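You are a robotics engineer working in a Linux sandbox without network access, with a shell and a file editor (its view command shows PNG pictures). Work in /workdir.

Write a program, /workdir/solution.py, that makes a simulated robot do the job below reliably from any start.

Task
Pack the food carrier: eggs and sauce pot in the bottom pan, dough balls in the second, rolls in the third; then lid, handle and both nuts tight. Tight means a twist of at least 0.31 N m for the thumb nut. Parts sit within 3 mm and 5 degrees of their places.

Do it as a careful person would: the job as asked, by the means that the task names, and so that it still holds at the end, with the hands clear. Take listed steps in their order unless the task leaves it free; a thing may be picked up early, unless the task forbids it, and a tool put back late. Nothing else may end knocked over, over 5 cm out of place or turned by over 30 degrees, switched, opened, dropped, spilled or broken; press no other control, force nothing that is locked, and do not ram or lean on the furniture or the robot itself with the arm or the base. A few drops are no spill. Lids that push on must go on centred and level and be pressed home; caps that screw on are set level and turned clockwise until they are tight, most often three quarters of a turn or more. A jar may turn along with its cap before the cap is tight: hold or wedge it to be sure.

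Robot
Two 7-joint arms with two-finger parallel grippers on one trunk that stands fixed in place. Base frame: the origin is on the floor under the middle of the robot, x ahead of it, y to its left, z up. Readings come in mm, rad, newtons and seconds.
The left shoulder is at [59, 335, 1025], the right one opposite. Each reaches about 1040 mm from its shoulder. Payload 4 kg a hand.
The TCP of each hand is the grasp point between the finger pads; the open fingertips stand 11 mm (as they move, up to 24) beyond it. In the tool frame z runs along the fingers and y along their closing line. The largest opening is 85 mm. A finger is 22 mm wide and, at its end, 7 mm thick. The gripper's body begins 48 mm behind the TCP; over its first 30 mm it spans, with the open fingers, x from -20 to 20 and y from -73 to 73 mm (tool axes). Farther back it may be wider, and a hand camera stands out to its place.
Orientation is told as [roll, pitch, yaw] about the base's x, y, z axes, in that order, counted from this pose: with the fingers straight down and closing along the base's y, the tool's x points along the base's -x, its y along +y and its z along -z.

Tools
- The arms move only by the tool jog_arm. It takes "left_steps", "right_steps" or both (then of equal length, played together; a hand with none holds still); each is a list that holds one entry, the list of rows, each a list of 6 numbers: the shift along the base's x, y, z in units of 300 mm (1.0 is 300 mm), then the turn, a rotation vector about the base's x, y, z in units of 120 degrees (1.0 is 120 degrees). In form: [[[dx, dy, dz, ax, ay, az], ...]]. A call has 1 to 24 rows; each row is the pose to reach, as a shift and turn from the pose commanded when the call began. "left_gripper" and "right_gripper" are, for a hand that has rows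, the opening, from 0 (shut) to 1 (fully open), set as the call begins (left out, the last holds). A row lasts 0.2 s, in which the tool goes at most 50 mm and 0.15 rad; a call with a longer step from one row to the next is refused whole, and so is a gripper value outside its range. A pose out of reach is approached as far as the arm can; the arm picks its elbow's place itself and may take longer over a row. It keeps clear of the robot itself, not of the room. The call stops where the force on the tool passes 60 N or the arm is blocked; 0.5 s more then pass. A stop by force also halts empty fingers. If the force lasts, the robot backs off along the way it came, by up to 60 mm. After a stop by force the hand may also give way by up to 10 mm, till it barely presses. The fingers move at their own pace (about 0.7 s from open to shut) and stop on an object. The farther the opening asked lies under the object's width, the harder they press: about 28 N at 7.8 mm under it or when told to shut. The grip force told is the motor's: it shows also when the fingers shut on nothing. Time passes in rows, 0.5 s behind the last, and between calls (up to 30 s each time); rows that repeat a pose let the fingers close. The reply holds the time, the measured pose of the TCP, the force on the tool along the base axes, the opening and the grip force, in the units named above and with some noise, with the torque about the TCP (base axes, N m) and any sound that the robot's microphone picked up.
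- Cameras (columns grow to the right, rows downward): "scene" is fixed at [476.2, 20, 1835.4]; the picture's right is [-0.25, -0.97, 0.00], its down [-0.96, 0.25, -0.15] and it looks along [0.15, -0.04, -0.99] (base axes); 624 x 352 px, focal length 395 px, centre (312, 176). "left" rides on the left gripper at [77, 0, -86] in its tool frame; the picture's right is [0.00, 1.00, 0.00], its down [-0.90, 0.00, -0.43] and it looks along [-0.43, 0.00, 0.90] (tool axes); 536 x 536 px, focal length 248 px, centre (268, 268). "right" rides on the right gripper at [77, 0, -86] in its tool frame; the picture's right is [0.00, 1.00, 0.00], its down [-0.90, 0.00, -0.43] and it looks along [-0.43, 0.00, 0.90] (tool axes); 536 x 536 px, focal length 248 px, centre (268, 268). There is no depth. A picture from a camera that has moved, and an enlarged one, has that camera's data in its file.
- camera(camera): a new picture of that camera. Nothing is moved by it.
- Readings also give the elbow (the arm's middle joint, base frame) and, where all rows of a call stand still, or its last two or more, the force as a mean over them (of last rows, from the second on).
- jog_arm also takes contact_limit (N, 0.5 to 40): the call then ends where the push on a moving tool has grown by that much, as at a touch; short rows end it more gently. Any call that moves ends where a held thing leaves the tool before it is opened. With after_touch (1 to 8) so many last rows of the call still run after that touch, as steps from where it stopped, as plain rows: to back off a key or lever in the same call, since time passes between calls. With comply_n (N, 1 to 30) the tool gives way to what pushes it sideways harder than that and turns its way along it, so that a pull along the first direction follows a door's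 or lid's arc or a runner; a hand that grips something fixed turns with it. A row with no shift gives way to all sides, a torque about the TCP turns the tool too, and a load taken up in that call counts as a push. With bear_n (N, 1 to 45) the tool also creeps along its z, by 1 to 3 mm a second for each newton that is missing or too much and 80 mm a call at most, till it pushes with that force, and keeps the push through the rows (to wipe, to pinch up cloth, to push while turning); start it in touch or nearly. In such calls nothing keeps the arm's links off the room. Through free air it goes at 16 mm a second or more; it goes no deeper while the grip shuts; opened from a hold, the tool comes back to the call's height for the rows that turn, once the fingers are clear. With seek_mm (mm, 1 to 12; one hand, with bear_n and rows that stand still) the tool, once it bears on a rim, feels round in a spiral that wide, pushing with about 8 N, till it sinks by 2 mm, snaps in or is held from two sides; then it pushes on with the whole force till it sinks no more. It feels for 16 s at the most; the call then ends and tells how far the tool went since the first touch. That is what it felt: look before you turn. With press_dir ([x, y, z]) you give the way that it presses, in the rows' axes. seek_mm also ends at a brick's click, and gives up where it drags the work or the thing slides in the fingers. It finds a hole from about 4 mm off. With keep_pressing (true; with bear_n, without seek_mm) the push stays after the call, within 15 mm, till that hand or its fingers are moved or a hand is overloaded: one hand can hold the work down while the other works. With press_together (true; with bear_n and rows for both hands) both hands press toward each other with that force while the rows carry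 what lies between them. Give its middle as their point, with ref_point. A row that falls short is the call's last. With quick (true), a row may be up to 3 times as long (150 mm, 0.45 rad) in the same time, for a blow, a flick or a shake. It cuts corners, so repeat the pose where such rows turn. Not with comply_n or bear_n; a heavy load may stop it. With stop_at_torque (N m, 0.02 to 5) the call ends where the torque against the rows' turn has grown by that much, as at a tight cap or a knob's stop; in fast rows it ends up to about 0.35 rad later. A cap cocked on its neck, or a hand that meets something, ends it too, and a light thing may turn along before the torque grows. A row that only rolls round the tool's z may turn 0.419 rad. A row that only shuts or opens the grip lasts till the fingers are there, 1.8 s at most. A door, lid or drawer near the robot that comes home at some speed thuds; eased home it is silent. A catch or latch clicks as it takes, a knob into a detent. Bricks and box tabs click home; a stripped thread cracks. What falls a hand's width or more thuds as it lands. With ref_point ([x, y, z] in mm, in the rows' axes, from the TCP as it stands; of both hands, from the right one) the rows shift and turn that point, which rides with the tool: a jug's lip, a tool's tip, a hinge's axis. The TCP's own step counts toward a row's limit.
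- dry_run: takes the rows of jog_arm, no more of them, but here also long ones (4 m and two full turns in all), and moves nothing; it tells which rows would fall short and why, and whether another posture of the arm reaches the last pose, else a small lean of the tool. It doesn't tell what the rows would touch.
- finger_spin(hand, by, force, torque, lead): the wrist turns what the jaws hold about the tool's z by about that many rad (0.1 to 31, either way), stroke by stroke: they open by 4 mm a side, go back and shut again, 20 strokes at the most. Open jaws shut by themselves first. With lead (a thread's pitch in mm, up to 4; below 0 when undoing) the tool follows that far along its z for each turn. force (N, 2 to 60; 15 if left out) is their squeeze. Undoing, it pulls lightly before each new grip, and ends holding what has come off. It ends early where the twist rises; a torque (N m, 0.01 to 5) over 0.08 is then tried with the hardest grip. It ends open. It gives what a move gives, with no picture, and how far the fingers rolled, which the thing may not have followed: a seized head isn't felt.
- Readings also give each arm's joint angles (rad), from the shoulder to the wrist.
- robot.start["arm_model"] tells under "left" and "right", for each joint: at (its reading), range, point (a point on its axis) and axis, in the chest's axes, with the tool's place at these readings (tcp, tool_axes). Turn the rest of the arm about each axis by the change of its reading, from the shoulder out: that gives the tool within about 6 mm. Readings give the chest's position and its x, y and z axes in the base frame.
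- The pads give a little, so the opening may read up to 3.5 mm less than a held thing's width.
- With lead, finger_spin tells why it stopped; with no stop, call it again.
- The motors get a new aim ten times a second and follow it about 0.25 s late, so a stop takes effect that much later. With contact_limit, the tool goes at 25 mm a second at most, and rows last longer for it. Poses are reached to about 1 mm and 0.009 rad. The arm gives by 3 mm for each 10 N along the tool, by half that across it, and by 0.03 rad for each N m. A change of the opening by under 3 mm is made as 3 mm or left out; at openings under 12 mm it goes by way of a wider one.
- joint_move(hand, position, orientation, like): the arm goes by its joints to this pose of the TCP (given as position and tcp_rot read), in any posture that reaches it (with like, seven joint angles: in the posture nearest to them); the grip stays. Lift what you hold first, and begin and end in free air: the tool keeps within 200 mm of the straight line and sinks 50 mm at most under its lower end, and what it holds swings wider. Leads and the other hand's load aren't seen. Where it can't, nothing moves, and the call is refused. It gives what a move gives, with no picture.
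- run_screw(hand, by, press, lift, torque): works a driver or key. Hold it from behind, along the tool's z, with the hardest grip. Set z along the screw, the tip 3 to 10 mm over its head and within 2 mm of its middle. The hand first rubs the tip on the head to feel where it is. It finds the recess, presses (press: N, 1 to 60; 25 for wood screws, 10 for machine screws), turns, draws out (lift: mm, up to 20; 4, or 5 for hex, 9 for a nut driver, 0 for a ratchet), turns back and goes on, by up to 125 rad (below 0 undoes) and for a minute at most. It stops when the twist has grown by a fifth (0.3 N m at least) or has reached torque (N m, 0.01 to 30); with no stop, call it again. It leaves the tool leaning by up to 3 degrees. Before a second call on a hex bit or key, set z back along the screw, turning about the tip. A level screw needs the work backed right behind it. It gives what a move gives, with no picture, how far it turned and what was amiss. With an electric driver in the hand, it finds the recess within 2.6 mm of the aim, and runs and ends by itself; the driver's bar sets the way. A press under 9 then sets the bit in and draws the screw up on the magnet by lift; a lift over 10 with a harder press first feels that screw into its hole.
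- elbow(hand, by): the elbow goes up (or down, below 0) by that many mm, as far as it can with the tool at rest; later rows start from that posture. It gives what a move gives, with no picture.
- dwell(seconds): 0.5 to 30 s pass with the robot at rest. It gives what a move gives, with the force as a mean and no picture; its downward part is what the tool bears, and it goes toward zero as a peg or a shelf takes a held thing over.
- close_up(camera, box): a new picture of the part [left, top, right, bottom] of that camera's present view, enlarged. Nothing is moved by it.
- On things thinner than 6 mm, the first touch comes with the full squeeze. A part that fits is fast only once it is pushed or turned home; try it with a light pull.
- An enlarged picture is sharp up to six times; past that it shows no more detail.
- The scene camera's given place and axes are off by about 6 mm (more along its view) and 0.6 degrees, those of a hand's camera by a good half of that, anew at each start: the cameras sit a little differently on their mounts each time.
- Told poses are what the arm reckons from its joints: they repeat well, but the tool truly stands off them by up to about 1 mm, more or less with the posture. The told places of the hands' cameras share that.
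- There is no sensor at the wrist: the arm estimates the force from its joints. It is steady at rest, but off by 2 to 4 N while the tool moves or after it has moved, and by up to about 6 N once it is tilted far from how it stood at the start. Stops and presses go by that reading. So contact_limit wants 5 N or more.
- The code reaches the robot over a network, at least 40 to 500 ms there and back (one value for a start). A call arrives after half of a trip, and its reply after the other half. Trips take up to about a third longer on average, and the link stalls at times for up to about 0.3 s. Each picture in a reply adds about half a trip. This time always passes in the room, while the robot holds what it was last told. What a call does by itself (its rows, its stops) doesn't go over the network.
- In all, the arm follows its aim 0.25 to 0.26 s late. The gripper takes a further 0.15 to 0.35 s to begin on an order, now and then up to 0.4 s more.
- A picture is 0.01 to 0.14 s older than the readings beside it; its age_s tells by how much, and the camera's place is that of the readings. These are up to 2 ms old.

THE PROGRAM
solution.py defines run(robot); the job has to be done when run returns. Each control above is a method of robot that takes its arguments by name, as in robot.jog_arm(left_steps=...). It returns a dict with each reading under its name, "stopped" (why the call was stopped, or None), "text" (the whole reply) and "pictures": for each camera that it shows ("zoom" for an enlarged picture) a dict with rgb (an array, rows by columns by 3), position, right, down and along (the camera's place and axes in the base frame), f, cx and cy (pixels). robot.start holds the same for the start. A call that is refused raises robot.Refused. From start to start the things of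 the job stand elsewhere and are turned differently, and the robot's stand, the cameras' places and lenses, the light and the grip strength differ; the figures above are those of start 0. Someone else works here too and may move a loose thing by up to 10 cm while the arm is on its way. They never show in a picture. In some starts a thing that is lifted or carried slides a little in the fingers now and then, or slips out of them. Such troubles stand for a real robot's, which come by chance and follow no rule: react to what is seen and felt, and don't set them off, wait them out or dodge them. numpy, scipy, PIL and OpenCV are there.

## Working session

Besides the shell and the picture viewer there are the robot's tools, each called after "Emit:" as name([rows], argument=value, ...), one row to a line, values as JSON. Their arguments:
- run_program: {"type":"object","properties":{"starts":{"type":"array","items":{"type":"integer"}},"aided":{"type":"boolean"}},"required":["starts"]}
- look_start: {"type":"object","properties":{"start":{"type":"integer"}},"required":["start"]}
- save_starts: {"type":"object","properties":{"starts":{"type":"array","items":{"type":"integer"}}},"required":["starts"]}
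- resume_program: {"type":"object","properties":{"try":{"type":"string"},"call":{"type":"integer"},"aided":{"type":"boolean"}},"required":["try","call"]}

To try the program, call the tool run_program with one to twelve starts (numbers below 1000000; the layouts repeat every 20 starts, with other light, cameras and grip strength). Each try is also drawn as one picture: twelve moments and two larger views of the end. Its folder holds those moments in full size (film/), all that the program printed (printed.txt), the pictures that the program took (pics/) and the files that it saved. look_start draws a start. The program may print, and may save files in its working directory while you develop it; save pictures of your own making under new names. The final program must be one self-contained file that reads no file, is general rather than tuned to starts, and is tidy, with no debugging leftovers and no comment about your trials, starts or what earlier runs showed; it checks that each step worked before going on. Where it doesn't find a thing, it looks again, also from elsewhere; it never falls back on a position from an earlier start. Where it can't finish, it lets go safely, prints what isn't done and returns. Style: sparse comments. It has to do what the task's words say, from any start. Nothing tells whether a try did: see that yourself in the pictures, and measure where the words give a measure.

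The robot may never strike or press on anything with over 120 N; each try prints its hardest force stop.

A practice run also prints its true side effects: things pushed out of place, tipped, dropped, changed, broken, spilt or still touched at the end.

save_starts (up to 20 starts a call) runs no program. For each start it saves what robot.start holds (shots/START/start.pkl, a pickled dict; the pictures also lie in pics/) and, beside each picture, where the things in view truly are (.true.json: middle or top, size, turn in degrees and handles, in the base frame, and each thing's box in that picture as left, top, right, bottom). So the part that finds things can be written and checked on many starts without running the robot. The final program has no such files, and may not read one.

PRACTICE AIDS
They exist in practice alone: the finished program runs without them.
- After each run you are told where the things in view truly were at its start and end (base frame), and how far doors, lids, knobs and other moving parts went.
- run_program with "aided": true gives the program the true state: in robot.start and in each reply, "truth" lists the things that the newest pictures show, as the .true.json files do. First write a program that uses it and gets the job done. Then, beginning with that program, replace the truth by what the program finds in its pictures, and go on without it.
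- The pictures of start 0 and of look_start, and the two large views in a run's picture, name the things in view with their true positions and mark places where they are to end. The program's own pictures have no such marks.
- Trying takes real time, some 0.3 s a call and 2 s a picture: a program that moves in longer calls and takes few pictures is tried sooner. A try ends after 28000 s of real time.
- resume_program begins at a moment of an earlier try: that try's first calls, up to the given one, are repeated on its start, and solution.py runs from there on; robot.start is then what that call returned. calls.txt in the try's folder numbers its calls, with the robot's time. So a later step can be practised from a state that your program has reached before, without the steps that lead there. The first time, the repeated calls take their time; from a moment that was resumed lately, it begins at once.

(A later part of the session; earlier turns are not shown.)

Emit:
run_program(starts=[0,5], aided=true)

```text
start 0: the program ran to its end; ended at 106 s after 55 calls; force stops 0; side effects: none; picture: runs/006_start0/film.png
truly, at the start (base frame, mm): stacking pan middle [629.0, 305.0, 757.0], turned -90.0 degrees; stacking pan middle [799.0, 305.0, 757.0], turned -90.0 degrees; boiled egg middle [594.0, -113.0, 748.0], turned -88.0 degrees; boiled egg middle [594.0, -198.0, 748.0], turned -88.0 degrees; sauce pot middle [594.0, -280.0, 747.0], turned -90.0 degrees; dough ball middle [678.0, -107.0, 745.0], turned -84.0 degrees; dough ball middle [678.0, -182.0, 745.0], turned -84.0 degrees; dough ball middle [678.0, -257.0, 745.0], turned -84.0 degrees; knotted roll middle [674.0, -345.0, 748.0], turned -90.0 degrees; knotted roll middle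 [764.0, -345.0, 748.0], turned -90.0 degrees; carrier lid middle [804.0, -175.0, 742.0], turned -90.0 degrees; carrier handle middle [744.0, 450.0, 763.0], turned 0.0 degrees; thumb nut middle [614.0, 140.0, 736.0], turned -90.0 degrees; thumb nut middle [614.0, 75.0, 736.0], turned -90.0 degrees; carrier parts board middle [714.0, 40.0, 725.0], turned -90.0 degrees; bottom pan middle [789.0, 40.0, 839.0], turned -90.0 degrees
truly, at the end (base frame, mm): stacking pan middle [629.0, 305.0, 757.0], turned -90.0 degrees; stacking pan middle [799.0, 305.0, 757.0], turned -90.0 degrees; boiled egg middle [594.0, -113.0, 748.0], turned -88.0 degrees; boiled egg middle [594.0, -198.0, 748.0], turned -88.0 degrees; dough ball middle [678.0, -107.0, 745.0], turned -84.0 degrees; dough ball middle [678.0, -182.0, 745.0], turned -84.0 degrees; dough ball middle [678.0, -257.0, 745.0], turned -84.0 degrees; knotted roll middle [674.0, -345.0, 748.0], turned -90.0 degrees; knotted roll middle [764.0, -345.0, 748.0], turned -90.0 degrees; carrier lid middle [804.0, -175.0, 742.0], turned -90.0 degrees; carrier handle middle [744.0, 450.0, 763.0], turned 0.0 degrees; thumb nut middle [614.0, 140.0, 736.0], turned -90.0 degrees; thumb nut middle [614.0, 75.0, 736.0], turned -90.0 degrees; carrier parts board middle [714.0, 40.0, 725.0], turned -90.0 degrees; bottom pan middle [789.0, 40.0, 839.0], turned -90.0 degrees; food carrier leaflet middle [1010.0, 1.0, 853.0], turned -93.0 degrees
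860 4.8 [([674.0, -345.0, 748.0], -90.0, 0), ([764.0, -345.0, 748.0], -90.0, 0)]
830 6.1 [([674.0, -345.0, 748.0], -90.0, 0), ([764.0, -345.0, 748.0], -90.0, 0)]
800 7.2 [([674.0, -345.0, 748.0], -90.0, 0), ([764.0, -345.0, 748.0], -90.0, 0)]
790 8.4 [([674.0, -345.0, 748.0], -90.0, 0), ([764.0, -345.0, 748.0], -90.0, 0)]
[([674.0, -345.0, 748.0], -90.0, 0), ([764.0, -345.0, 748.0], -90.0, 0)]
[389.1, -434.9, 1265.9] [-0.283, 0.974, -1.061, 1.232, 0.829, 1.375, 2.426]
[289.1, -418.0, 1366.9] [-0.337, 0.634, -0.864, 1.923, 1.312, 0.627, 1.778]
[443.7, -369.1, 1193.0] [-0.082, 1.171, -0.955, 0.667, 0.7, 1.861, 2.677]
[365.0, -421.0, 1301.0] [-0.267, 0.867, -0.81, 1.26, 0.618, 1.262, 1.553]
[352.9, -382.9, 1322.0] [-0.157, 0.794, -0.552, 1.26, 0.408, 1.197, 0.639]
[410.0, -556.9, 1081.0] [-0.543, 1.45, -1.829, 1.086, 1.148, 1.66, 3.061]
[439.0, -298.9, 1206.1] [0.103, 1.138, -1.028, 0.906, 1.15, 1.857, 1.754]
[430.0, -463.1, 1174.9] [-0.318, 1.222, -1.29, 1.225, 1.145, 1.44, 2.313]
[387.9, 401.0, 1278.9] [-0.188, 0.935, -0.934, 1.208, 0.73, 1.332, 2.443]
[283.9, 369.0, 1379.0] [-0.143, 0.579, -0.67, 1.902, 1.215, 0.557, 1.78]
[445.0, 340.7, 1193.8] [-0.009, 1.169, -0.871, 0.618, 0.627, 1.861, 2.672]
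[364.7, 385.0, 1309.1] [-0.155, 0.838, -0.684, 1.237, 0.522, 1.241, 1.562]
[352.9, 349.0, 1327.0] [-0.045, 0.777, -0.429, 1.246, 0.316, 1.183, 0.651]
[369.0, 543.0, 1215.9] [-0.578, 1.114, -1.243, 1.272, 0.634, 1.154, 2.976]
[409.8, 260.0, 1248.0] [0.216, 1.021, -0.586, 0.909, 0.812, 1.688, 1.874]
[409.9, 398.1, 1248.1] [-0.171, 1.023, -0.901, 1.187, 0.775, 1.265, 2.447]
 90.7 p [ 620.1 -119.5  950. ] F [ 1.9 -1.1  0.6] M [0.33, 0.26, 0.15] gap 85.2 gf 0.0  
 92.4 p [620.  100.4 900.2] F [ 0.5  1.3 -2.9] M [-0.25, 0.01, 0.28] gap 85.2 gf 0.0  
 96.1 p [620.  100.4 900.2] F [ 0.5  1.3 -2.8] M [-0.23, 0.04, 0.26] gap 45.1 gf 0.0  
 99.9 p [620.  100.4 900.2] F [ 0.5  1.4 -2.8] M [-0.25, 0.01, 0.27] gap 0.0 gf 22.4

start 5: the program ran to its end; ended at 96 s after 55 calls; force stops 0; side effects: none; picture: runs/006_start5/film.png
truly, at the start (base frame, mm): stacking pan middle [629.0, 305.0, 757.0], turned -90.0 degrees; stacking pan middle [799.0, 305.0, 757.0], turned -90.0 degrees; boiled egg middle [594.0, -113.0, 748.0], turned -88.0 degrees; boiled egg middle [594.0, -198.0, 748.0], turned -88.0 degrees; sauce pot middle [594.0, -280.0, 747.0], turned -90.0 degrees; dough ball middle [678.0, -107.0, 745.0], turned -84.0 degrees; dough ball middle [678.0, -182.0, 745.0], turned -84.0 degrees; dough ball middle [678.0, -257.0, 745.0], turned -84.0 degrees; knotted roll middle [674.0, -345.0, 748.0], turned -90.0 degrees; knotted roll middle [764.0, -345.0, 748.0], turned -90.0 degrees; carrier lid middle [804.0, -175.0, 742.0], turned -90.0 degrees; carrier handle middle [744.0, 450.0, 763.0], turned 0.0 degrees; thumb nut middle [614.0, 140.0, 736.0], turned -90.0 degrees; thumb nut middle [614.0, 75.0, 736.0], turned -90.0 degrees; carrier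 parts board middle [714.0, 40.0, 725.0], turned -90.0 degrees
truly, at the end (base frame, mm): stacking pan middle [629.0, 305.0, 757.0], turned -90.0 degrees; stacking pan middle [799.0, 305.0, 757.0], turned -90.0 degrees; boiled egg middle [594.0, -113.0, 748.0], turned -88.0 degrees; boiled egg middle [594.0, -198.0, 748.0], turned -88.0 degrees; sauce pot middle [594.0, -280.0, 747.0], turned -90.0 degrees; dough ball middle [678.0, -107.0, 745.0], turned -84.0 degrees; dough ball middle [678.0, -182.0, 745.0], turned -84.0 degrees; knotted roll middle [674.0, -345.0, 748.0], turned -90.0 degrees; knotted roll middle [764.0, -345.0, 748.0], turned -90.0 degrees; carrier lid middle [804.0, -175.0, 742.0], turned -90.0 degrees; carrier handle middle [744.0, 450.0, 763.0], turned 0.0 degrees; thumb nut middle [614.0, 140.0, 736.0], turned -90.0 degrees; thumb nut middle [614.0, 75.0, 736.0], turned -90.0 degrees; carrier parts board middle [714.0, 40.0, 725.0], turned -90.0 degrees; bottom pan middle [789.0, 40.0, 839.0], turned -90.0 degrees; food carrier leaflet middle [1014.0, 67.0, 853.0], turned -96.0 degrees
860 4.7 [([674.0, -345.0, 748.0], -90.0, 0), ([764.0, -345.0, 748.0], -90.0, 0)]
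830 5.7 [([674.0, -345.0, 748.0], -90.0, 0), ([764.0, -345.0, 748.0], -90.0, 0)]
800 6.7 [([674.0, -345.0, 748.0], -90.0, 0), ([764.0, -345.0, 748.0], -90.0, 0)]
790 7.8 [([674.0, -345.0, 748.0], -90.0, 0), ([764.0, -345.0, 748.0], -90.0, 0)]
[([674.0, -345.0, 748.0], -90.0, 0), ([764.0, -345.0, 748.0], -90.0, 0)]
[382.1, -421.8, 1279.9] [-0.255, 0.93, -0.958, 1.236, 0.742, 1.328, 2.477]
[278.0, -389.9, 1380.1] [-0.241, 0.576, -0.705, 1.923, 1.211, 0.538, 1.836]
[441.9, -363.9, 1198.0] [-0.068, 1.159, -0.88, 0.656, 0.635, 1.852, 2.704]
[359.8, -402.9, 1311.0] [-0.218, 0.834, -0.696, 1.255, 0.527, 1.236, 1.606]
[348.9, -364.8, 1329.2] [-0.099, 0.771, -0.436, 1.262, 0.328, 1.178, 0.698]
[410.0, -557.1, 1081.1] [-0.543, 1.45, -1.833, 1.089, 1.152, 1.66, 3.06]
[438.1, -297.9, 1207.1] [0.106, 1.136, -1.021, 0.902, 1.143, 1.855, 1.759]
[431.0, -461.1, 1175.2] [-0.316, 1.22, -1.285, 1.222, 1.14, 1.438, 2.32]
[360.1, 338.1, 1320.0] [-0.007, 0.801, -0.473, 1.216, 0.358, 1.204, 2.674]
[250.8, 293.0, 1397.9] [0.216, 0.483, -0.147, 1.913, 0.768, 0.335, 2.129]
[432.8, 311.9, 1219.2] [0.065, 1.098, -0.482, 0.634, 0.307, 1.798, 2.787]
[346.0, 321.8, 1334.1] [0.047, 0.75, -0.243, 1.251, 0.176, 1.161, 1.794]
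[339.1, 286.0, 1337.1] [0.176, 0.737, 0.005, 1.253, -0.003, 1.155, 0.878]
[363.0, 528.0, 1239.7] [-0.555, 1.047, -1.117, 1.281, 0.499, 1.1, 3.061]
[402.0, 250.0, 1256.0] [0.248, 0.997, -0.487, 0.918, 0.737, 1.653, 1.909]
[403.8, 381.2, 1262.1] [-0.127, 0.983, -0.778, 1.183, 0.667, 1.225, 2.503]
 83.0 p [ 620.  -119.6  949.5] F [ 0.7 -2.  -2.3] M [0.08, -0.08, 0.11] gap 85.2 gf 0.1  
 84.6 p [619.7 100.1 900. ] F [ 2.5 -1.2  0.4] M [0.16, 0.51, -0.04] gap 85.2 gf 0.0  
 87.8 p [619.7 100.1 900. ] F [ 2.5 -1.2  0.3] M [0.16, 0.49, -0.04] gap 45.2 gf 0.0  
 91.2 p [619.7 100.1 900. ] F [ 2.5 -1.1  0.4] M [0.15, 0.49, -0.04] gap 0.0 gf 32.1
```

```bash
cd /workdir; for d in $(ls -d runs/* | tail -2); do ls $d; head -5 $d/printed.txt; done; tail -n +6 $d/printed.txt
```

```text
cal.pkl
calls.txt
film
film.png
pics
printed.txt
solution.py
860 4.8 [([674.0, -345.0, 748.0], -90.0, 0), ([764.0, -345.0, 748.0], -90.0, 0)]
830 6.1 [([674.0, -345.0, 748.0], -90.0, 0), ([764.0, -345.0, 748.0], -90.0, 0)]
800 7.2 [([674.0, -345.0, 748.0], -90.0, 0), ([764.0, -345.0, 748.0], -90.0, 0)]
790 8.4 [([674.0, -345.0, 748.0], -90.0, 0), ([764.0, -345.0, 748.0], -90.0, 0)]
[([674.0, -345.0, 748.0], -90.0, 0), ([764.0, -345.0, 748.0], -90.0, 0)]
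cal.pkl
calls.txt
film
film.png
pics
printed.txt
solution.py
860 4.7 [([674.0, -345.0, 748.0], -90.0, 0), ([764.0, -345.0, 748.0], -90.0, 0)]
830 5.7 [([674.0, -345.0, 748.0], -90.0, 0), ([764.0, -345.0, 748.0], -90.0, 0)]
800 6.7 [([674.0, -345.0, 748.0], -90.0, 0), ([764.0, -345.0, 748.0], -90.0, 0)]
790 7.8 [([674.0, -345.0, 748.0], -90.0, 0), ([764.0, -345.0, 748.0], -90.0, 0)]
[([674.0, -345.0, 748.0], -90.0, 0), ([764.0, -345.0, 748.0], -90.0, 0)]
[382.1, -421.8, 1279.9] [-0.255, 0.93, -0.958, 1.236, 0.742, 1.328, 2.477]
[278.0, -389.9, 1380.1] [-0.241, 0.576, -0.705, 1.923, 1.211, 0.538, 1.836]
[441.9, -363.9, 1198.0] [-0.068, 1.159, -0.88, 0.656, 0.635, 1.852, 2.704]
[359.8, -402.9, 1311.0] [-0.218, 0.834, -0.696, 1.255, 0.527, 1.236, 1.606]
[348.9, -364.8, 1329.2] [-0.099, 0.771, -0.436, 1.262, 0.328, 1.178, 0.698]
[410.0, -557.1, 1081.1] [-0.543, 1.45, -1.833, 1.089, 1.152, 1.66, 3.06]
[438.1, -297.9, 1207.1] [0.106, 1.136, -1.021, 0.902, 1.143, 1.855, 1.759]
[431.0, -461.1, 1175.2] [-0.316, 1.22, -1.285, 1.222, 1.14, 1.438, 2.32]
[360.1, 338.1, 1320.0] [-0.007, 0.801, -0.473, 1.216, 0.358, 1.204, 2.674]
[250.8, 293.0, 1397.9] [0.216, 0.483, -0.147, 1.913, 0.768, 0.335, 2.129]
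[432.8, 311.9, 1219.2] [0.065, 1.098, -0.482, 0.634, 0.307, 1.798, 2.787]
[346.0, 321.8, 1334.1] [0.047, 0.75, -0.243, 1.251, 0.176, 1.161, 1.794]
[339.1, 286.0, 1337.1] [0.176, 0.737, 0.005, 1.253, -0.003, 1.155, 0.878]
[363.0, 528.0, 1239.7] [-0.555, 1.047, -1.117, 1.281, 0.499, 1.1, 3.061]
[402.0, 250.0, 1256.0] [0.248, 0.997, -0.487, 0.918, 0.737, 1.653, 1.909]
[403.8, 381.2, 1262.1] [-0.127, 0.983, -0.778, 1.183, 0.667, 1.225, 2.503]
 83.0 p [ 620.  -119.6  949.5] F [ 0.7 -2.  -2.3] M [0.08, -0.08, 0.11] gap 85.2 gf 0.1  
 84.6 p [619.7 100.1 900. ] F [ 2.5 -1.2  0.4] M [0.16, 0.51, -0.04] gap 85.2 gf 0.0  
 87.8 p [619.7 100.1 900. ] F [ 2.5 -1.2  0.3] M [0.16, 0.49, -0.04] gap 45.2 gf 0.0  
 91.2 p [619.7 100.1 900. ] F [ 2.5 -1.1  0.4] M [0.15, 0.49, -0.04] gap 0.0 gf 32.1  
```

```bash
cd /workdir; python3 - <<'E'
import pickle, cv2, numpy as np
log=pickle.load(open('runs/006_start0/cal.pkl','rb'))
ims=[l['pic']['rgb'] for l in log if l['tag'] in('gripper','self')]
ims.append(log[0]['pic']['rgb']); ims.append(log[5]['pic']['rgb'])
W=np.vstack([np.hstack([ims[i] for i in (0,2,4)]),np.hstack([ims[i] for i in (1,3,5)]),np.hstack([ims[i] for i in (6,7,8)])])
cv2.imwrite('tmp/m.png',W[...,::-1])
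for l in log:
    if 'pic' in l:
        p=l['pic']; print(l['tag'],l['side'],np.round(l['rot'].T@(p['position']-l['pos']),2),np.round(l['rot'].T@p['along'],4),np.round(l['rot'].T@p['right'],4))
E
```

```text
roll right [ 77.6    0.11 -86.1 ] [-4.299e-01  6.000e-04  9.029e-01] [-4.e-04  1.e+00 -7.e-04]
cal right [ 76.8    0.37 -85.7 ] [-0.4306  0.001   0.9026] [-6.0e-04  1.0e+00 -1.4e-03]
cal right [ 76.53   0.37 -85.55] [-4.294e-01 -5.000e-04  9.032e-01] [-1.e-03  1.e+00  1.e-04]
cal right [ 76.69   0.54 -85.9 ] [-4.321e-01  7.000e-04  9.018e-01] [ 1.e-04  1.e+00 -7.e-04]
cal right [ 77.42   0.14 -86.05] [-4.304e-01  5.000e-04  9.026e-01] [-4.0000e-04  1.0001e+00 -9.0000e-04]
cal right [ 76.89  -0.19 -85.55] [-4.295e-01  2.000e-04  9.031e-01] [-1.2e-03  1.0e+00 -7.0e-04]
cal right [ 7.666e+01  1.000e-02 -8.596e+01] [-4.308e-01 -7.000e-04  9.025e-01] [-8.e-04  1.e+00  5.e-04]
cal right [ 76.85   0.2  -85.8 ] [-0.4292  0.0024  0.9033] [ 3.0e-04  1.0e+00 -2.4e-03]
cal right [ 76.83   0.6  -85.75] [-0.4305  0.      0.9026] [-6.e-04  1.e+00 -3.e-04]
cal left [ 7.49e+01  5.00e-02 -8.75e+01] [-4.317e-01  2.000e-04  9.020e-01] [-1.e-03  1.e+00 -8.e-04]
cal left [ 74.46   0.38 -86.12] [-0.4309 -0.      0.9024] [-1.3e-03  1.0e+00 -6.0e-04]
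cal left [ 75.66   0.1  -88.27] [-0.4319  0.0015  0.902 ] [ 6.0e-04  1.0e+00 -1.4e-03]
cal left [ 75.79  -1.43 -87.25] [-0.4306 -0.0011  0.9026] [-2.2e-03  1.0e+00  1.0e-04]
cal left [ 77.69  -1.84 -87.27] [-4.306e-01 -5.000e-04  9.025e-01] [-1.5e-03  1.0e+00 -2.0e-04]
cal left [ 74.44   0.25 -87.49] [-4.296e-01  6.000e-04  9.030e-01] [ 0.e+00  1.e+00 -6.e-04]
cal left [ 75.05  -0.51 -87.8 ] [-4.315e-01 -4.000e-04  9.021e-01] [-1.200e-03  9.999e-01 -3.000e-04]
cal left [ 74.85   0.34 -87.3 ] [-4.301e-01  6.000e-04  9.027e-01] [ 2.e-04  1.e+00 -5.e-04]
gripper right [ 77.16  -0.09 -85.72] [-0.431  -0.0027  0.9024] [-0.0029  1.      0.0016]
self left [ 76.6   -1.48 -87.2 ] [-0.431  -0.001   0.9024] [-1.e-03  1.e+00  7.e-04]
gripper right [ 77.16  -0.09 -85.72] [-0.431  -0.0026  0.9024] [-0.0028  1.      0.0015]
self left [ 76.6   -1.48 -87.2 ] [-0.431  -0.001   0.9023] [-1.e-03  1.e+00  6.e-04]
gripper right [ 77.16  -0.09 -85.72] [-0.431  -0.0027  0.9024] [-0.0029  1.      0.0016]
self left [ 76.6   -1.48 -87.2 ] [-0.431  -0.001   0.9023] [-1.e-03  1.e+00  6.e-04]
gripper right [ 77.16  -0.09 -85.72] [-0.4309 -0.0027  0.9025] [-0.0029  1.      0.0016]
```

View /workdir/tmp/m.png

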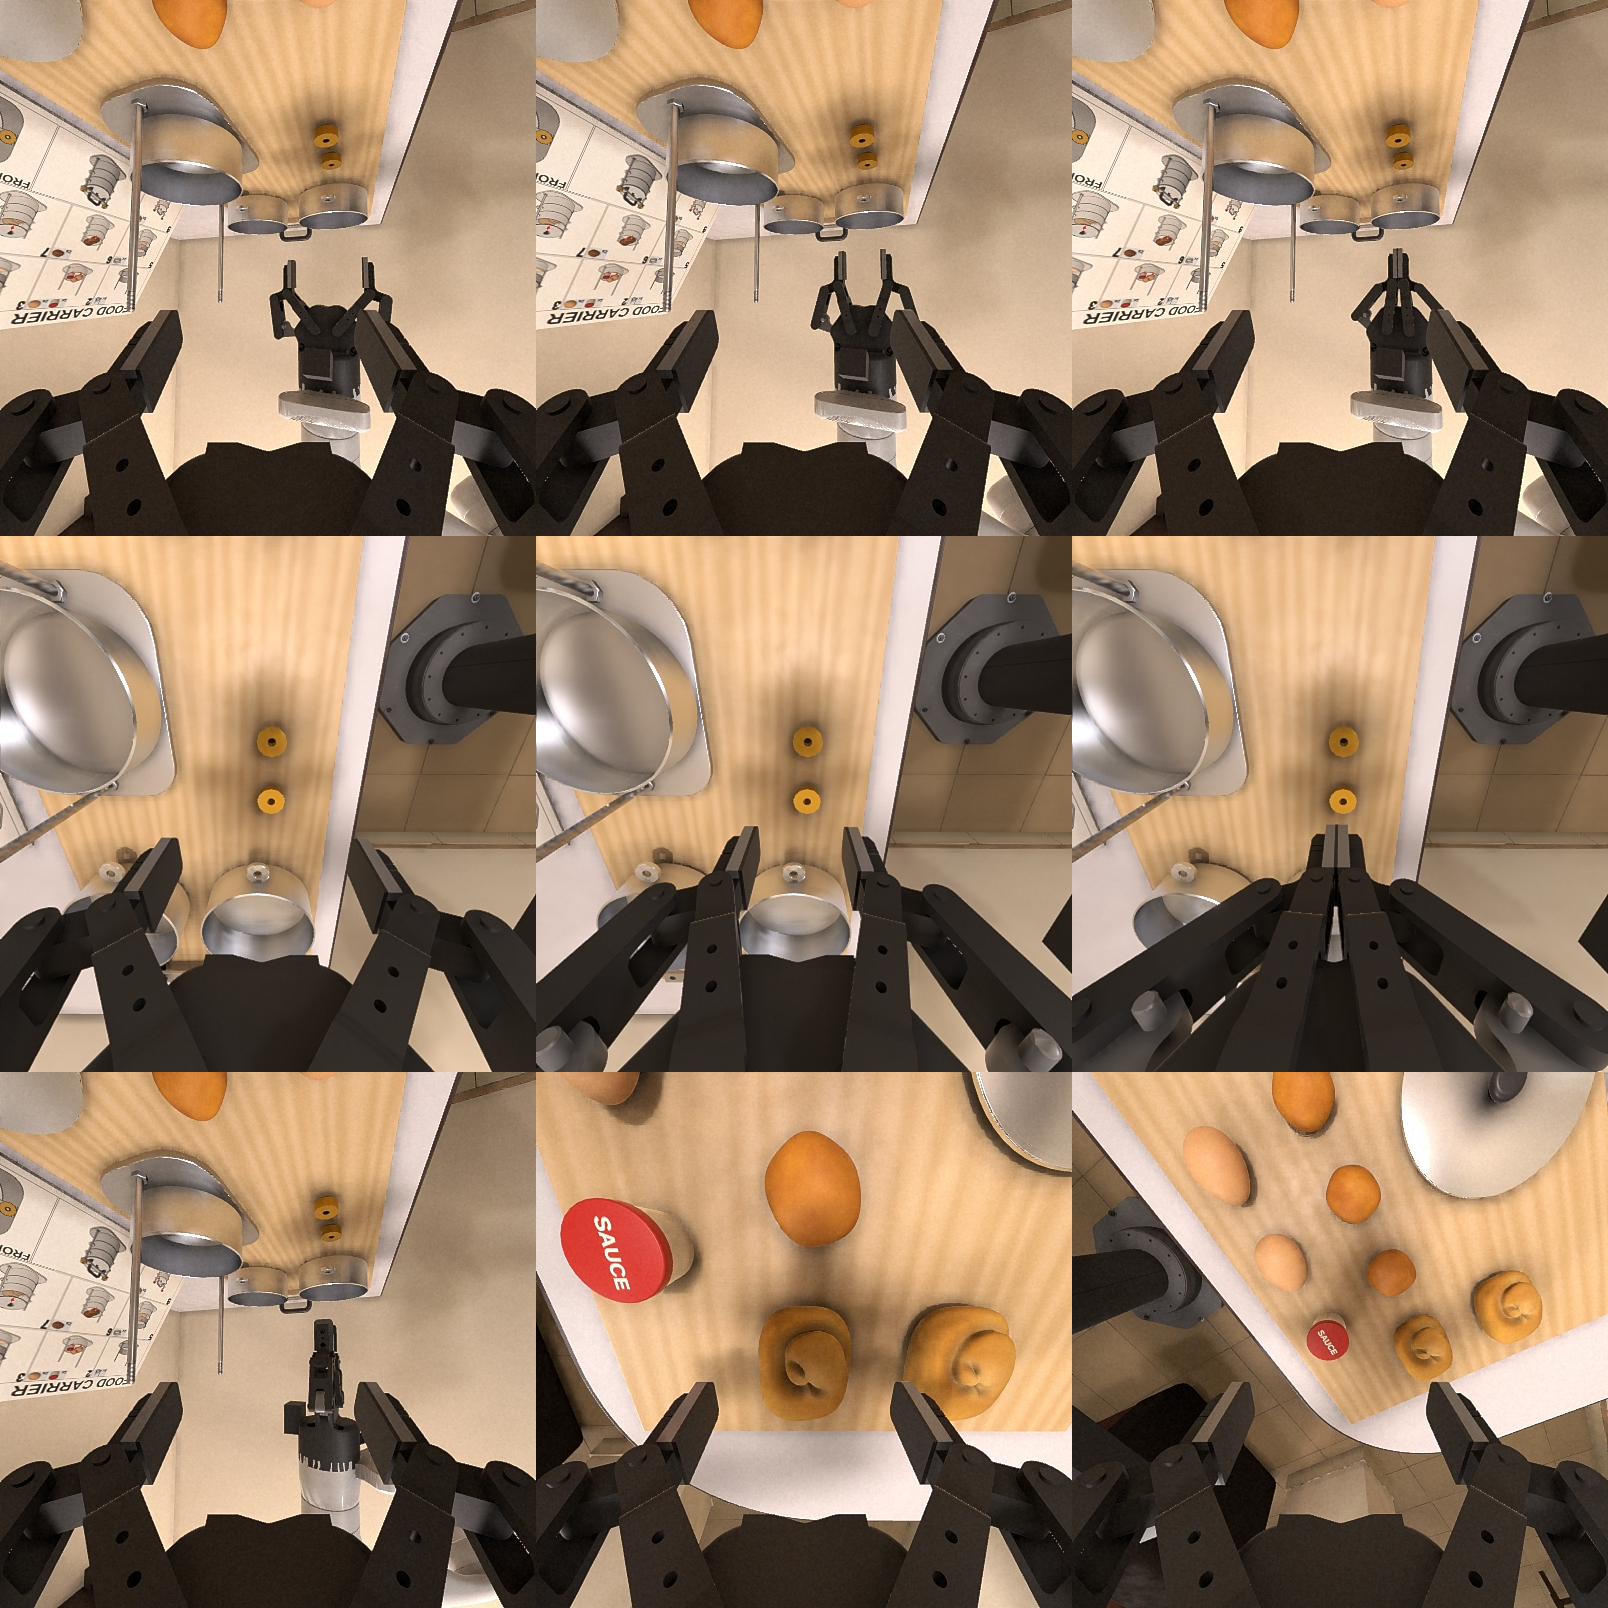

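```bash
cd /workdir; cat > dev/ba.py <<'E'
import pickle, cv2, numpy as np, sys
from scipy.spatial.transform import Rotation as Rot
from scipy.optimize import least_squares
s,c=np.sin(np.radians(25.5)),np.cos(np.radians(25.5))
CAMR=np.array([[0,1,0],[-c,0,-s],[-s,0,c]]).T   # columns right, down, along in tool
CAMP=np.array([77.,0,-86])
def campose(l,m):
    R=l['rot']@CAMR@Rot.from_rotvec(m[3:6]).as_matrix()
    return l['pos']+l['rot']@(CAMP+m[:3]),R
def rays(l,m,uv):
    p,R=campose(l,m); f=l['pic']['f']*(1+m[6])
    d=np.c_[(uv[:,0]-l['pic']['cx'])/f,(uv[:,1]-l['pic']['cy'])/f,np.ones(len(uv))]
    r2=(d[:,:2]**2).sum(1); d[:,:2]*=(1+m[7]*r2)[:,None]
    d=d@R.T
    return p,d/np.linalg.norm(d,axis=1)[:,None]
def run(views,verbose=True):
    sift=cv2.SIFT_create(contrastThreshold=0.01)
    F=[]
    for l in views:
        g=cv2.cvtColor(l['pic']['rgb'],cv2.COLOR_RGB2GRAY)
        g2=cv2.resize(g,None,fx=2,fy=2,interpolation=cv2.INTER_CUBIC)
        mask=cv2.erode((cv2.GaussianBlur(g2,(0,0),6)>60).astype(np.uint8),np.ones((15,15)))
        k,d=sift.detectAndCompute(g2,mask)
        F.append(((np.array([x.pt for x in k])+0.5-0.25)/2,d))
    M=[]
    for i in range(len(views)):
        for j in range(i):
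            ms=cv2.BFMatcher().knnMatch(F[i][1],F[j][1],k=2)
            ms=[a for a,b in ms if a.distance<0.75*b.distance]
            if len(ms)<3: continue
            M.append((i,j,F[i][0][[a.queryIdx for a in ms]],F[j][0][[a.trainIdx for a in ms]]))
    def res(m,M,pts=False):
        out=[];P=[]
        for i,j,a,b in M:
            p,d=rays(views[i],m,a); q,e=rays(views[j],m,b)
            n=np.cross(d,e); nn=np.linalg.norm(n,axis=1)+1e-9
            t=np.einsum('ij,ij->i',np.cross(q-p,e),n)/nn**2
            X=p+d*t[:,None]
            out.append((n@(q-p))/nn/np.maximum(np.abs(t),50)*248); P.append(X)
        return (np.concatenate(out),np.concatenate(P)) if pts else np.concatenate(out)
    m=np.zeros(8)
    for thr,fs in ((15,3),(4,1),(1.5,.4)):
        M2=[]
        for x in M:
            r,X=res(m,[x],True); ok=(np.abs(r)<thr)&(X[:,2]>690)&(X[:,2]<1000)
            if ok.any(): M2.append((x[0],x[1],x[2][ok],x[3][ok]))
        m[:6]=least_squares(lambda m:res(np.r_[m,0,0],M2),m[:6],loss='cauchy',f_scale=fs,x_scale=[1,1,1,.01,.01,.01]).x
    r,X=res(m,M2,True)
    m2=least_squares(lambda m:res(m,M2),m,loss='cauchy',f_scale=.4,x_scale=[1,1,1,.01,.01,.01,.01,.01]).x
    h,e=np.histogram(X[:,2],np.arange(715,735,.5))
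    print(len(r),'rms',np.median(np.abs(r)),'mount',np.round(m[:3],2),np.round(np.degrees(m[3:6]),2),'| free f,k',np.round(m2[:3],2),np.round(np.degrees(m2[3:6]),2),np.round(m2[6:],4),'z mode',e[h.argmax()]+.25)
    return m
if __name__=='__main__':
    for f in sys.argv[1:]:
        log=pickle.load(open(f,'rb'))
        for side in('left','right'):
            V=[l for l in log if l['tag']=='cal' and l['side']==side]
            A=np.vstack([np.c_[l['rot'],np.eye(3)] for l in V]); b=np.concatenate([l['pic']['position']-l['pos'] for l in V])
            x=np.linalg.lstsq(A,b,rcond=None)[0]; print(side,'told: tool',x[:3].round(2),'world',x[3:].round(2),'res',np.std(A@x-b).round(2))
            run(V)
E
python3 dev/ba.py runs/006_start0/cal.pkl runs/006_start5/cal.pkl
```

```text
left told: tool [ 76.89   0.09 -86.18] world [2.04 0.11 1.29] res 0.17
427 rms 0.40051128261529334 mount [ 1.96  0.14 -5.03] [-0.37  0.24 -0.38] | free f,k [ 1.33  0.11 -4.07] [-0.36  0.25 -0.38] [-0.0044  0.0008] z mode 729.25
right told: tool [ 76.78   0.   -85.76] world [0.02 0.36 0.02] res 0.17
722 rms 0.25532239972604776 mount [-0.86  0.57 -0.33] [ 0.02 -0.17 -0.06] | free f,k [-0.84  0.55 -0.2 ] [ 0.01 -0.17 -0.06] [-0.0003  0.002 ] z mode 731.25
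left told: tool [ 7.685e+01 -5.000e-02 -8.591e+01] world [1.33 0.85 1.28] res 0.15
399 rms 0.36336448858584103 mount [-0.92 -3.22 -0.05] [ 0.04 -0.2  -0.23] | free f,k [-0.58 -3.1  -0.56] [ 0.02 -0.21 -0.24] [0.0036 0.0004] z mode 731.25
right told: tool [ 7.677e+01 -8.000e-02 -8.565e+01] world [-0.07  0.26  0.13] res 0.16
504 rms 0.2636559014147476 mount [ 1.84 -0.72 -7.08] [-0.01 -0.11 -0.26] | free f,k [ 1.75 -0.65 -7.15] [ 0.01 -0.14 -0.25] [ 0.0009 -0.0012] z mode 724.75
```

```bash
cd /workdir; python3 - <<'E'
import pickle, cv2, numpy as np
log=pickle.load(open('runs/006_start0/cal.pkl','rb'))
im=[l for l in log if l['tag']=='gripper'][0]['pic']['rgb']
c=im[280:536].astype(float)/255
c=(c**0.55*255).astype(np.uint8)
c=cv2.resize(c,None,fx=3.4,fy=3.4,interpolation=cv2.INTER_CUBIC)
for x in range(0,536,20):
    cv2.line(c,(int(x*3.4),0),(int(x*3.4),10),(0,0,255),1); cv2.putText(c,str(x),(int(x*3.4)-10,24),0,.4,(0,0,255))
for y in range(280,536,20):
    cv2.line(c,(0,int((y-280)*3.4)),(10,int((y-280)*3.4)),(0,0,255),1); cv2.putText(c,str(y),(12,int((y-280)*3.4)+4),0,.4,(0,0,255))
cv2.imwrite('tmp/m.png',c[...,::-1])
E
```

```text
(no output)
```

View /workdir/tmp/m.png

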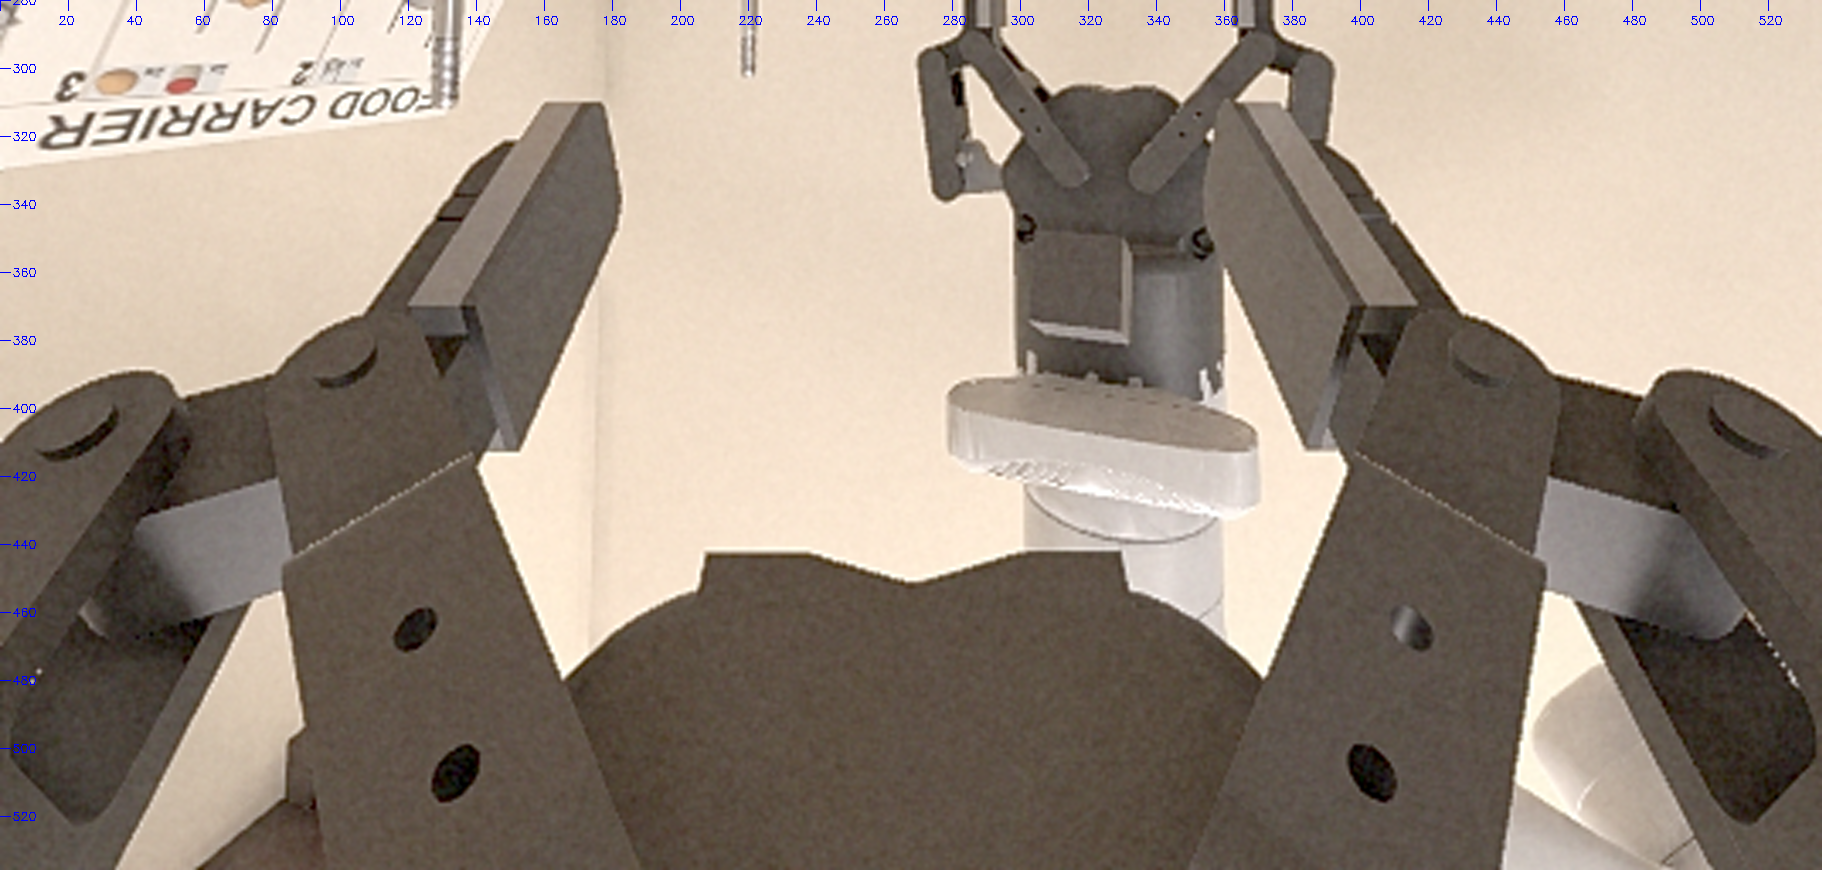

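Emit:
save_starts(starts=[100,101,102,103,104,105,106,107,108,109,110,111,112,113,114,115,116,117,118,119])

```text
shots/100: start.pkl, pics/000_scene.true.json, pics/000_right.true.json, pics/000_left.true.json
shots/101: start.pkl, pics/000_scene.true.json, pics/000_right.true.json, pics/000_left.true.json
shots/102: start.pkl, pics/000_scene.true.json, pics/000_right.true.json, pics/000_left.true.json
shots/103: start.pkl, pics/000_scene.true.json, pics/000_right.true.json, pics/000_left.true.json
shots/104: start.pkl, pics/000_scene.true.json, pics/000_right.true.json, pics/000_left.true.json
shots/105: start.pkl, pics/000_scene.true.json, pics/000_right.true.json, pics/000_left.true.json
shots/106: start.pkl, pics/000_scene.true.json, pics/000_right.true.json, pics/000_left.true.json
shots/107: start.pkl, pics/000_scene.true.json, pics/000_right.true.json, pics/000_left.true.json
shots/108: start.pkl, pics/000_scene.true.json, pics/000_right.true.json, pics/000_left.true.json
shots/109: start.pkl, pics/000_scene.true.json, pics/000_right.true.json, pics/000_left.true.json
shots/110: start.pkl, pics/000_scene.true.json, pics/000_right.true.json, pics/000_left.true.json
shots/111: start.pkl, pics/000_scene.true.json, pics/000_right.true.json, pics/000_left.true.json
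shots/112: start.pkl, pics/000_scene.true.json, pics/000_right.true.json, pics/000_left.true.json
shots/113: start.pkl, pics/000_scene.true.json, pics/000_right.true.json, pics/000_left.true.json
shots/114: start.pkl, pics/000_scene.true.json, pics/000_right.true.json, pics/000_left.true.json
shots/115: start.pkl, pics/000_scene.true.json, pics/000_right.true.json, pics/000_left.true.json
shots/116: start.pkl, pics/000_scene.true.json, pics/000_right.true.json, pics/000_left.true.json
shots/117: start.pkl, pics/000_scene.true.json, pics/000_right.true.json, pics/000_left.true.json
shots/118: start.pkl, pics/000_scene.true.json, pics/000_right.true.json, pics/000_left.true.json
shots/119: start.pkl, pics/000_scene.true.json, pics/000_right.true.json, pics/000_left.true.json
```

Emit:
save_starts(starts=[5020,5021,5022,5023,5024,5025,5026,5027,5028,5029,5030,5031,5032,5033,5034,5035,5036,5037,5038,5039])

```text
shots/5020: start.pkl, pics/000_scene.true.json, pics/000_right.true.json, pics/000_left.true.json
shots/5021: start.pkl, pics/000_scene.true.json, pics/000_right.true.json, pics/000_left.true.json
shots/5022: start.pkl, pics/000_scene.true.json, pics/000_right.true.json, pics/000_left.true.json
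shots/5023: start.pkl, pics/000_scene.true.json, pics/000_right.true.json, pics/000_left.true.json
shots/5024: start.pkl, pics/000_scene.true.json, pics/000_right.true.json, pics/000_left.true.json
shots/5025: start.pkl, pics/000_scene.true.json, pics/000_right.true.json, pics/000_left.true.json
shots/5026: start.pkl, pics/000_scene.true.json, pics/000_right.true.json, pics/000_left.true.json
shots/5027: start.pkl, pics/000_scene.true.json, pics/000_right.true.json, pics/000_left.true.json
shots/5028: start.pkl, pics/000_scene.true.json, pics/000_right.true.json, pics/000_left.true.json
shots/5029: start.pkl, pics/000_scene.true.json, pics/000_right.true.json, pics/000_left.true.json
shots/5030: start.pkl, pics/000_scene.true.json, pics/000_right.true.json, pics/000_left.true.json
shots/5031: start.pkl, pics/000_scene.true.json, pics/000_right.true.json, pics/000_left.true.json
shots/5032: start.pkl, pics/000_scene.true.json, pics/000_right.true.json, pics/000_left.true.json
shots/5033: start.pkl, pics/000_scene.true.json, pics/000_right.true.json, pics/000_left.true.json
shots/5034: start.pkl, pics/000_scene.true.json, pics/000_right.true.json, pics/000_left.true.json
shots/5035: start.pkl, pics/000_scene.true.json, pics/000_right.true.json, pics/000_left.true.json
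shots/5036: start.pkl, pics/000_scene.true.json, pics/000_right.true.json, pics/000_left.true.json
shots/5037: start.pkl, pics/000_scene.true.json, pics/000_right.true.json, pics/000_left.true.json
shots/5038: start.pkl, pics/000_scene.true.json, pics/000_right.true.json, pics/000_left.true.json
shots/5039: start.pkl, pics/000_scene.true.json, pics/000_right.true.json, pics/000_left.true.json
```

Emit:
save_starts(starts=[770040,770041,770042,770043,770044,770045,770046,770047,770048,770049,770050,770051,770052,770053,770054,770055,770056,770057,770058,770059])

```text
shots/770040: start.pkl, pics/000_scene.true.json, pics/000_right.true.json, pics/000_left.true.json
shots/770041: start.pkl, pics/000_scene.true.json, pics/000_right.true.json, pics/000_left.true.json
shots/770042: start.pkl, pics/000_scene.true.json, pics/000_right.true.json, pics/000_left.true.json
shots/770043: start.pkl, pics/000_scene.true.json, pics/000_right.true.json, pics/000_left.true.json
shots/770044: start.pkl, pics/000_scene.true.json, pics/000_right.true.json, pics/000_left.true.json
shots/770045: start.pkl, pics/000_scene.true.json, pics/000_right.true.json, pics/000_left.true.json
shots/770046: start.pkl, pics/000_scene.true.json, pics/000_right.true.json, pics/000_left.true.json
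shots/770047: start.pkl, pics/000_scene.true.json, pics/000_right.true.json, pics/000_left.true.json
shots/770048: start.pkl, pics/000_scene.true.json, pics/000_right.true.json, pics/000_left.true.json
shots/770049: start.pkl, pics/000_scene.true.json, pics/000_right.true.json, pics/000_left.true.json
shots/770050: start.pkl, pics/000_scene.true.json, pics/000_right.true.json, pics/000_left.true.json
shots/770051: start.pkl, pics/000_scene.true.json, pics/000_right.true.json, pics/000_left.true.json
shots/770052: start.pkl, pics/000_scene.true.json, pics/000_right.true.json, pics/000_left.true.json
shots/770053: start.pkl, pics/000_scene.true.json, pics/000_right.true.json, pics/000_left.true.json
shots/770054: start.pkl, pics/000_scene.true.json, pics/000_right.true.json, pics/000_left.true.json
shots/770055: start.pkl, pics/000_scene.true.json, pics/000_right.true.json, pics/000_left.true.json
shots/770056: start.pkl, pics/000_scene.true.json, pics/000_right.true.json, pics/000_left.true.json
shots/770057: start.pkl, pics/000_scene.true.json, pics/000_right.true.json, pics/000_left.true.json
shots/770058: start.pkl, pics/000_scene.true.json, pics/000_right.true.json, pics/000_left.true.json
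shots/770059: start.pkl, pics/000_scene.true.json, pics/000_right.true.json, pics/000_left.true.json
```

```bash
cd /workdir; python3 - <<'E'
import json,glob,pickle,collections,numpy as np
C=collections.Counter(); W=[]
for d in sorted(glob.glob('shots/*')):
    T=set()
    for c in ['scene','left','right']:
        for t in json.load(open(f'{d}/pics/000_{c}.true.json'))['things']:
            T.add((t['name'],tuple(t['centre']),t['yaw']))
    C.update(T)
    s=pickle.load(open(d+'/start.pkl','rb'))
    W.append(np.r_[s['left_position'],s['right_position'],s['chest position'],s['pictures']['left']['f'],s['pictures']['right']['f'],s['left_finger_gap'],s['left_joint angles'],s['right_joint angles']])
for k,v in sorted(C.items()): print(k,v)
W=np.array(W); np.set_printoptions(suppress=True,linewidth=200); print(W.min(0)); print(W.max(0))
from PIL import Image
M=Image.new('RGB',(300*6,300*4))
for k,d in enumerate(sorted(glob.glob('shots/*'))[20:44]):
    M.paste(Image.open(f'{d}/pics/000_{["left","right"][k%2]}.png').resize((300,300),Image.LANCZOS),(k%6*300,k//6*300))
M.save('tmp/m.png')
E
```

```text
('boiled egg', (594.0, -198.0, 748.0), -88.0) 80
('boiled egg', (594.0, -113.0, 748.0), -88.0) 80
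('bottom pan', (789.0, 40.0, 839.0), -90.0) 41
('carrier handle', (744.0, 450.0, 763.0), 0.0) 80
('carrier lid', (804.0, -175.0, 742.0), -90.0) 80
('carrier parts board', (714.0, 40.0, 725.0), -90.0) 68
('dough ball', (678.0, -257.0, 745.0), -84.0) 80
('dough ball', (678.0, -182.0, 745.0), -84.0) 80
('dough ball', (678.0, -107.0, 745.0), -84.0) 80
('knotted roll', (674.0, -345.0, 748.0), -90.0) 80
('knotted roll', (764.0, -345.0, 748.0), -90.0) 80
('sauce pot', (594.0, -280.0, 747.0), -90.0) 80
('stacking pan', (629.0, 305.0, 757.0), -90.0) 80
('stacking pan', (799.0, 305.0, 757.0), -90.0) 80
('thumb nut', (614.0, 75.0, 736.0), -90.0) 80
('thumb nut', (614.0, 140.0, 736.0), -90.0) 80
[ 418.5    110.2    979.8    298.    -584.4    977.6     -0.2     -0.2   1024.6    248.2    248.2     85.      -0.492    0.22    -1.283    1.262    0.091    1.206    2.293   -0.885    0.099   -1.48
    1.356   -0.531    1.255   -2.709]
[ 526.4    230.5   1083.1    577.6   -165.5   1085.       0.3      0.2   1025.     248.2    248.2     85.3      0.223    0.705   -0.421    1.562    0.682    1.506    2.73     0.511    0.737    0.932
    1.688    0.672    1.569    2.735]
```

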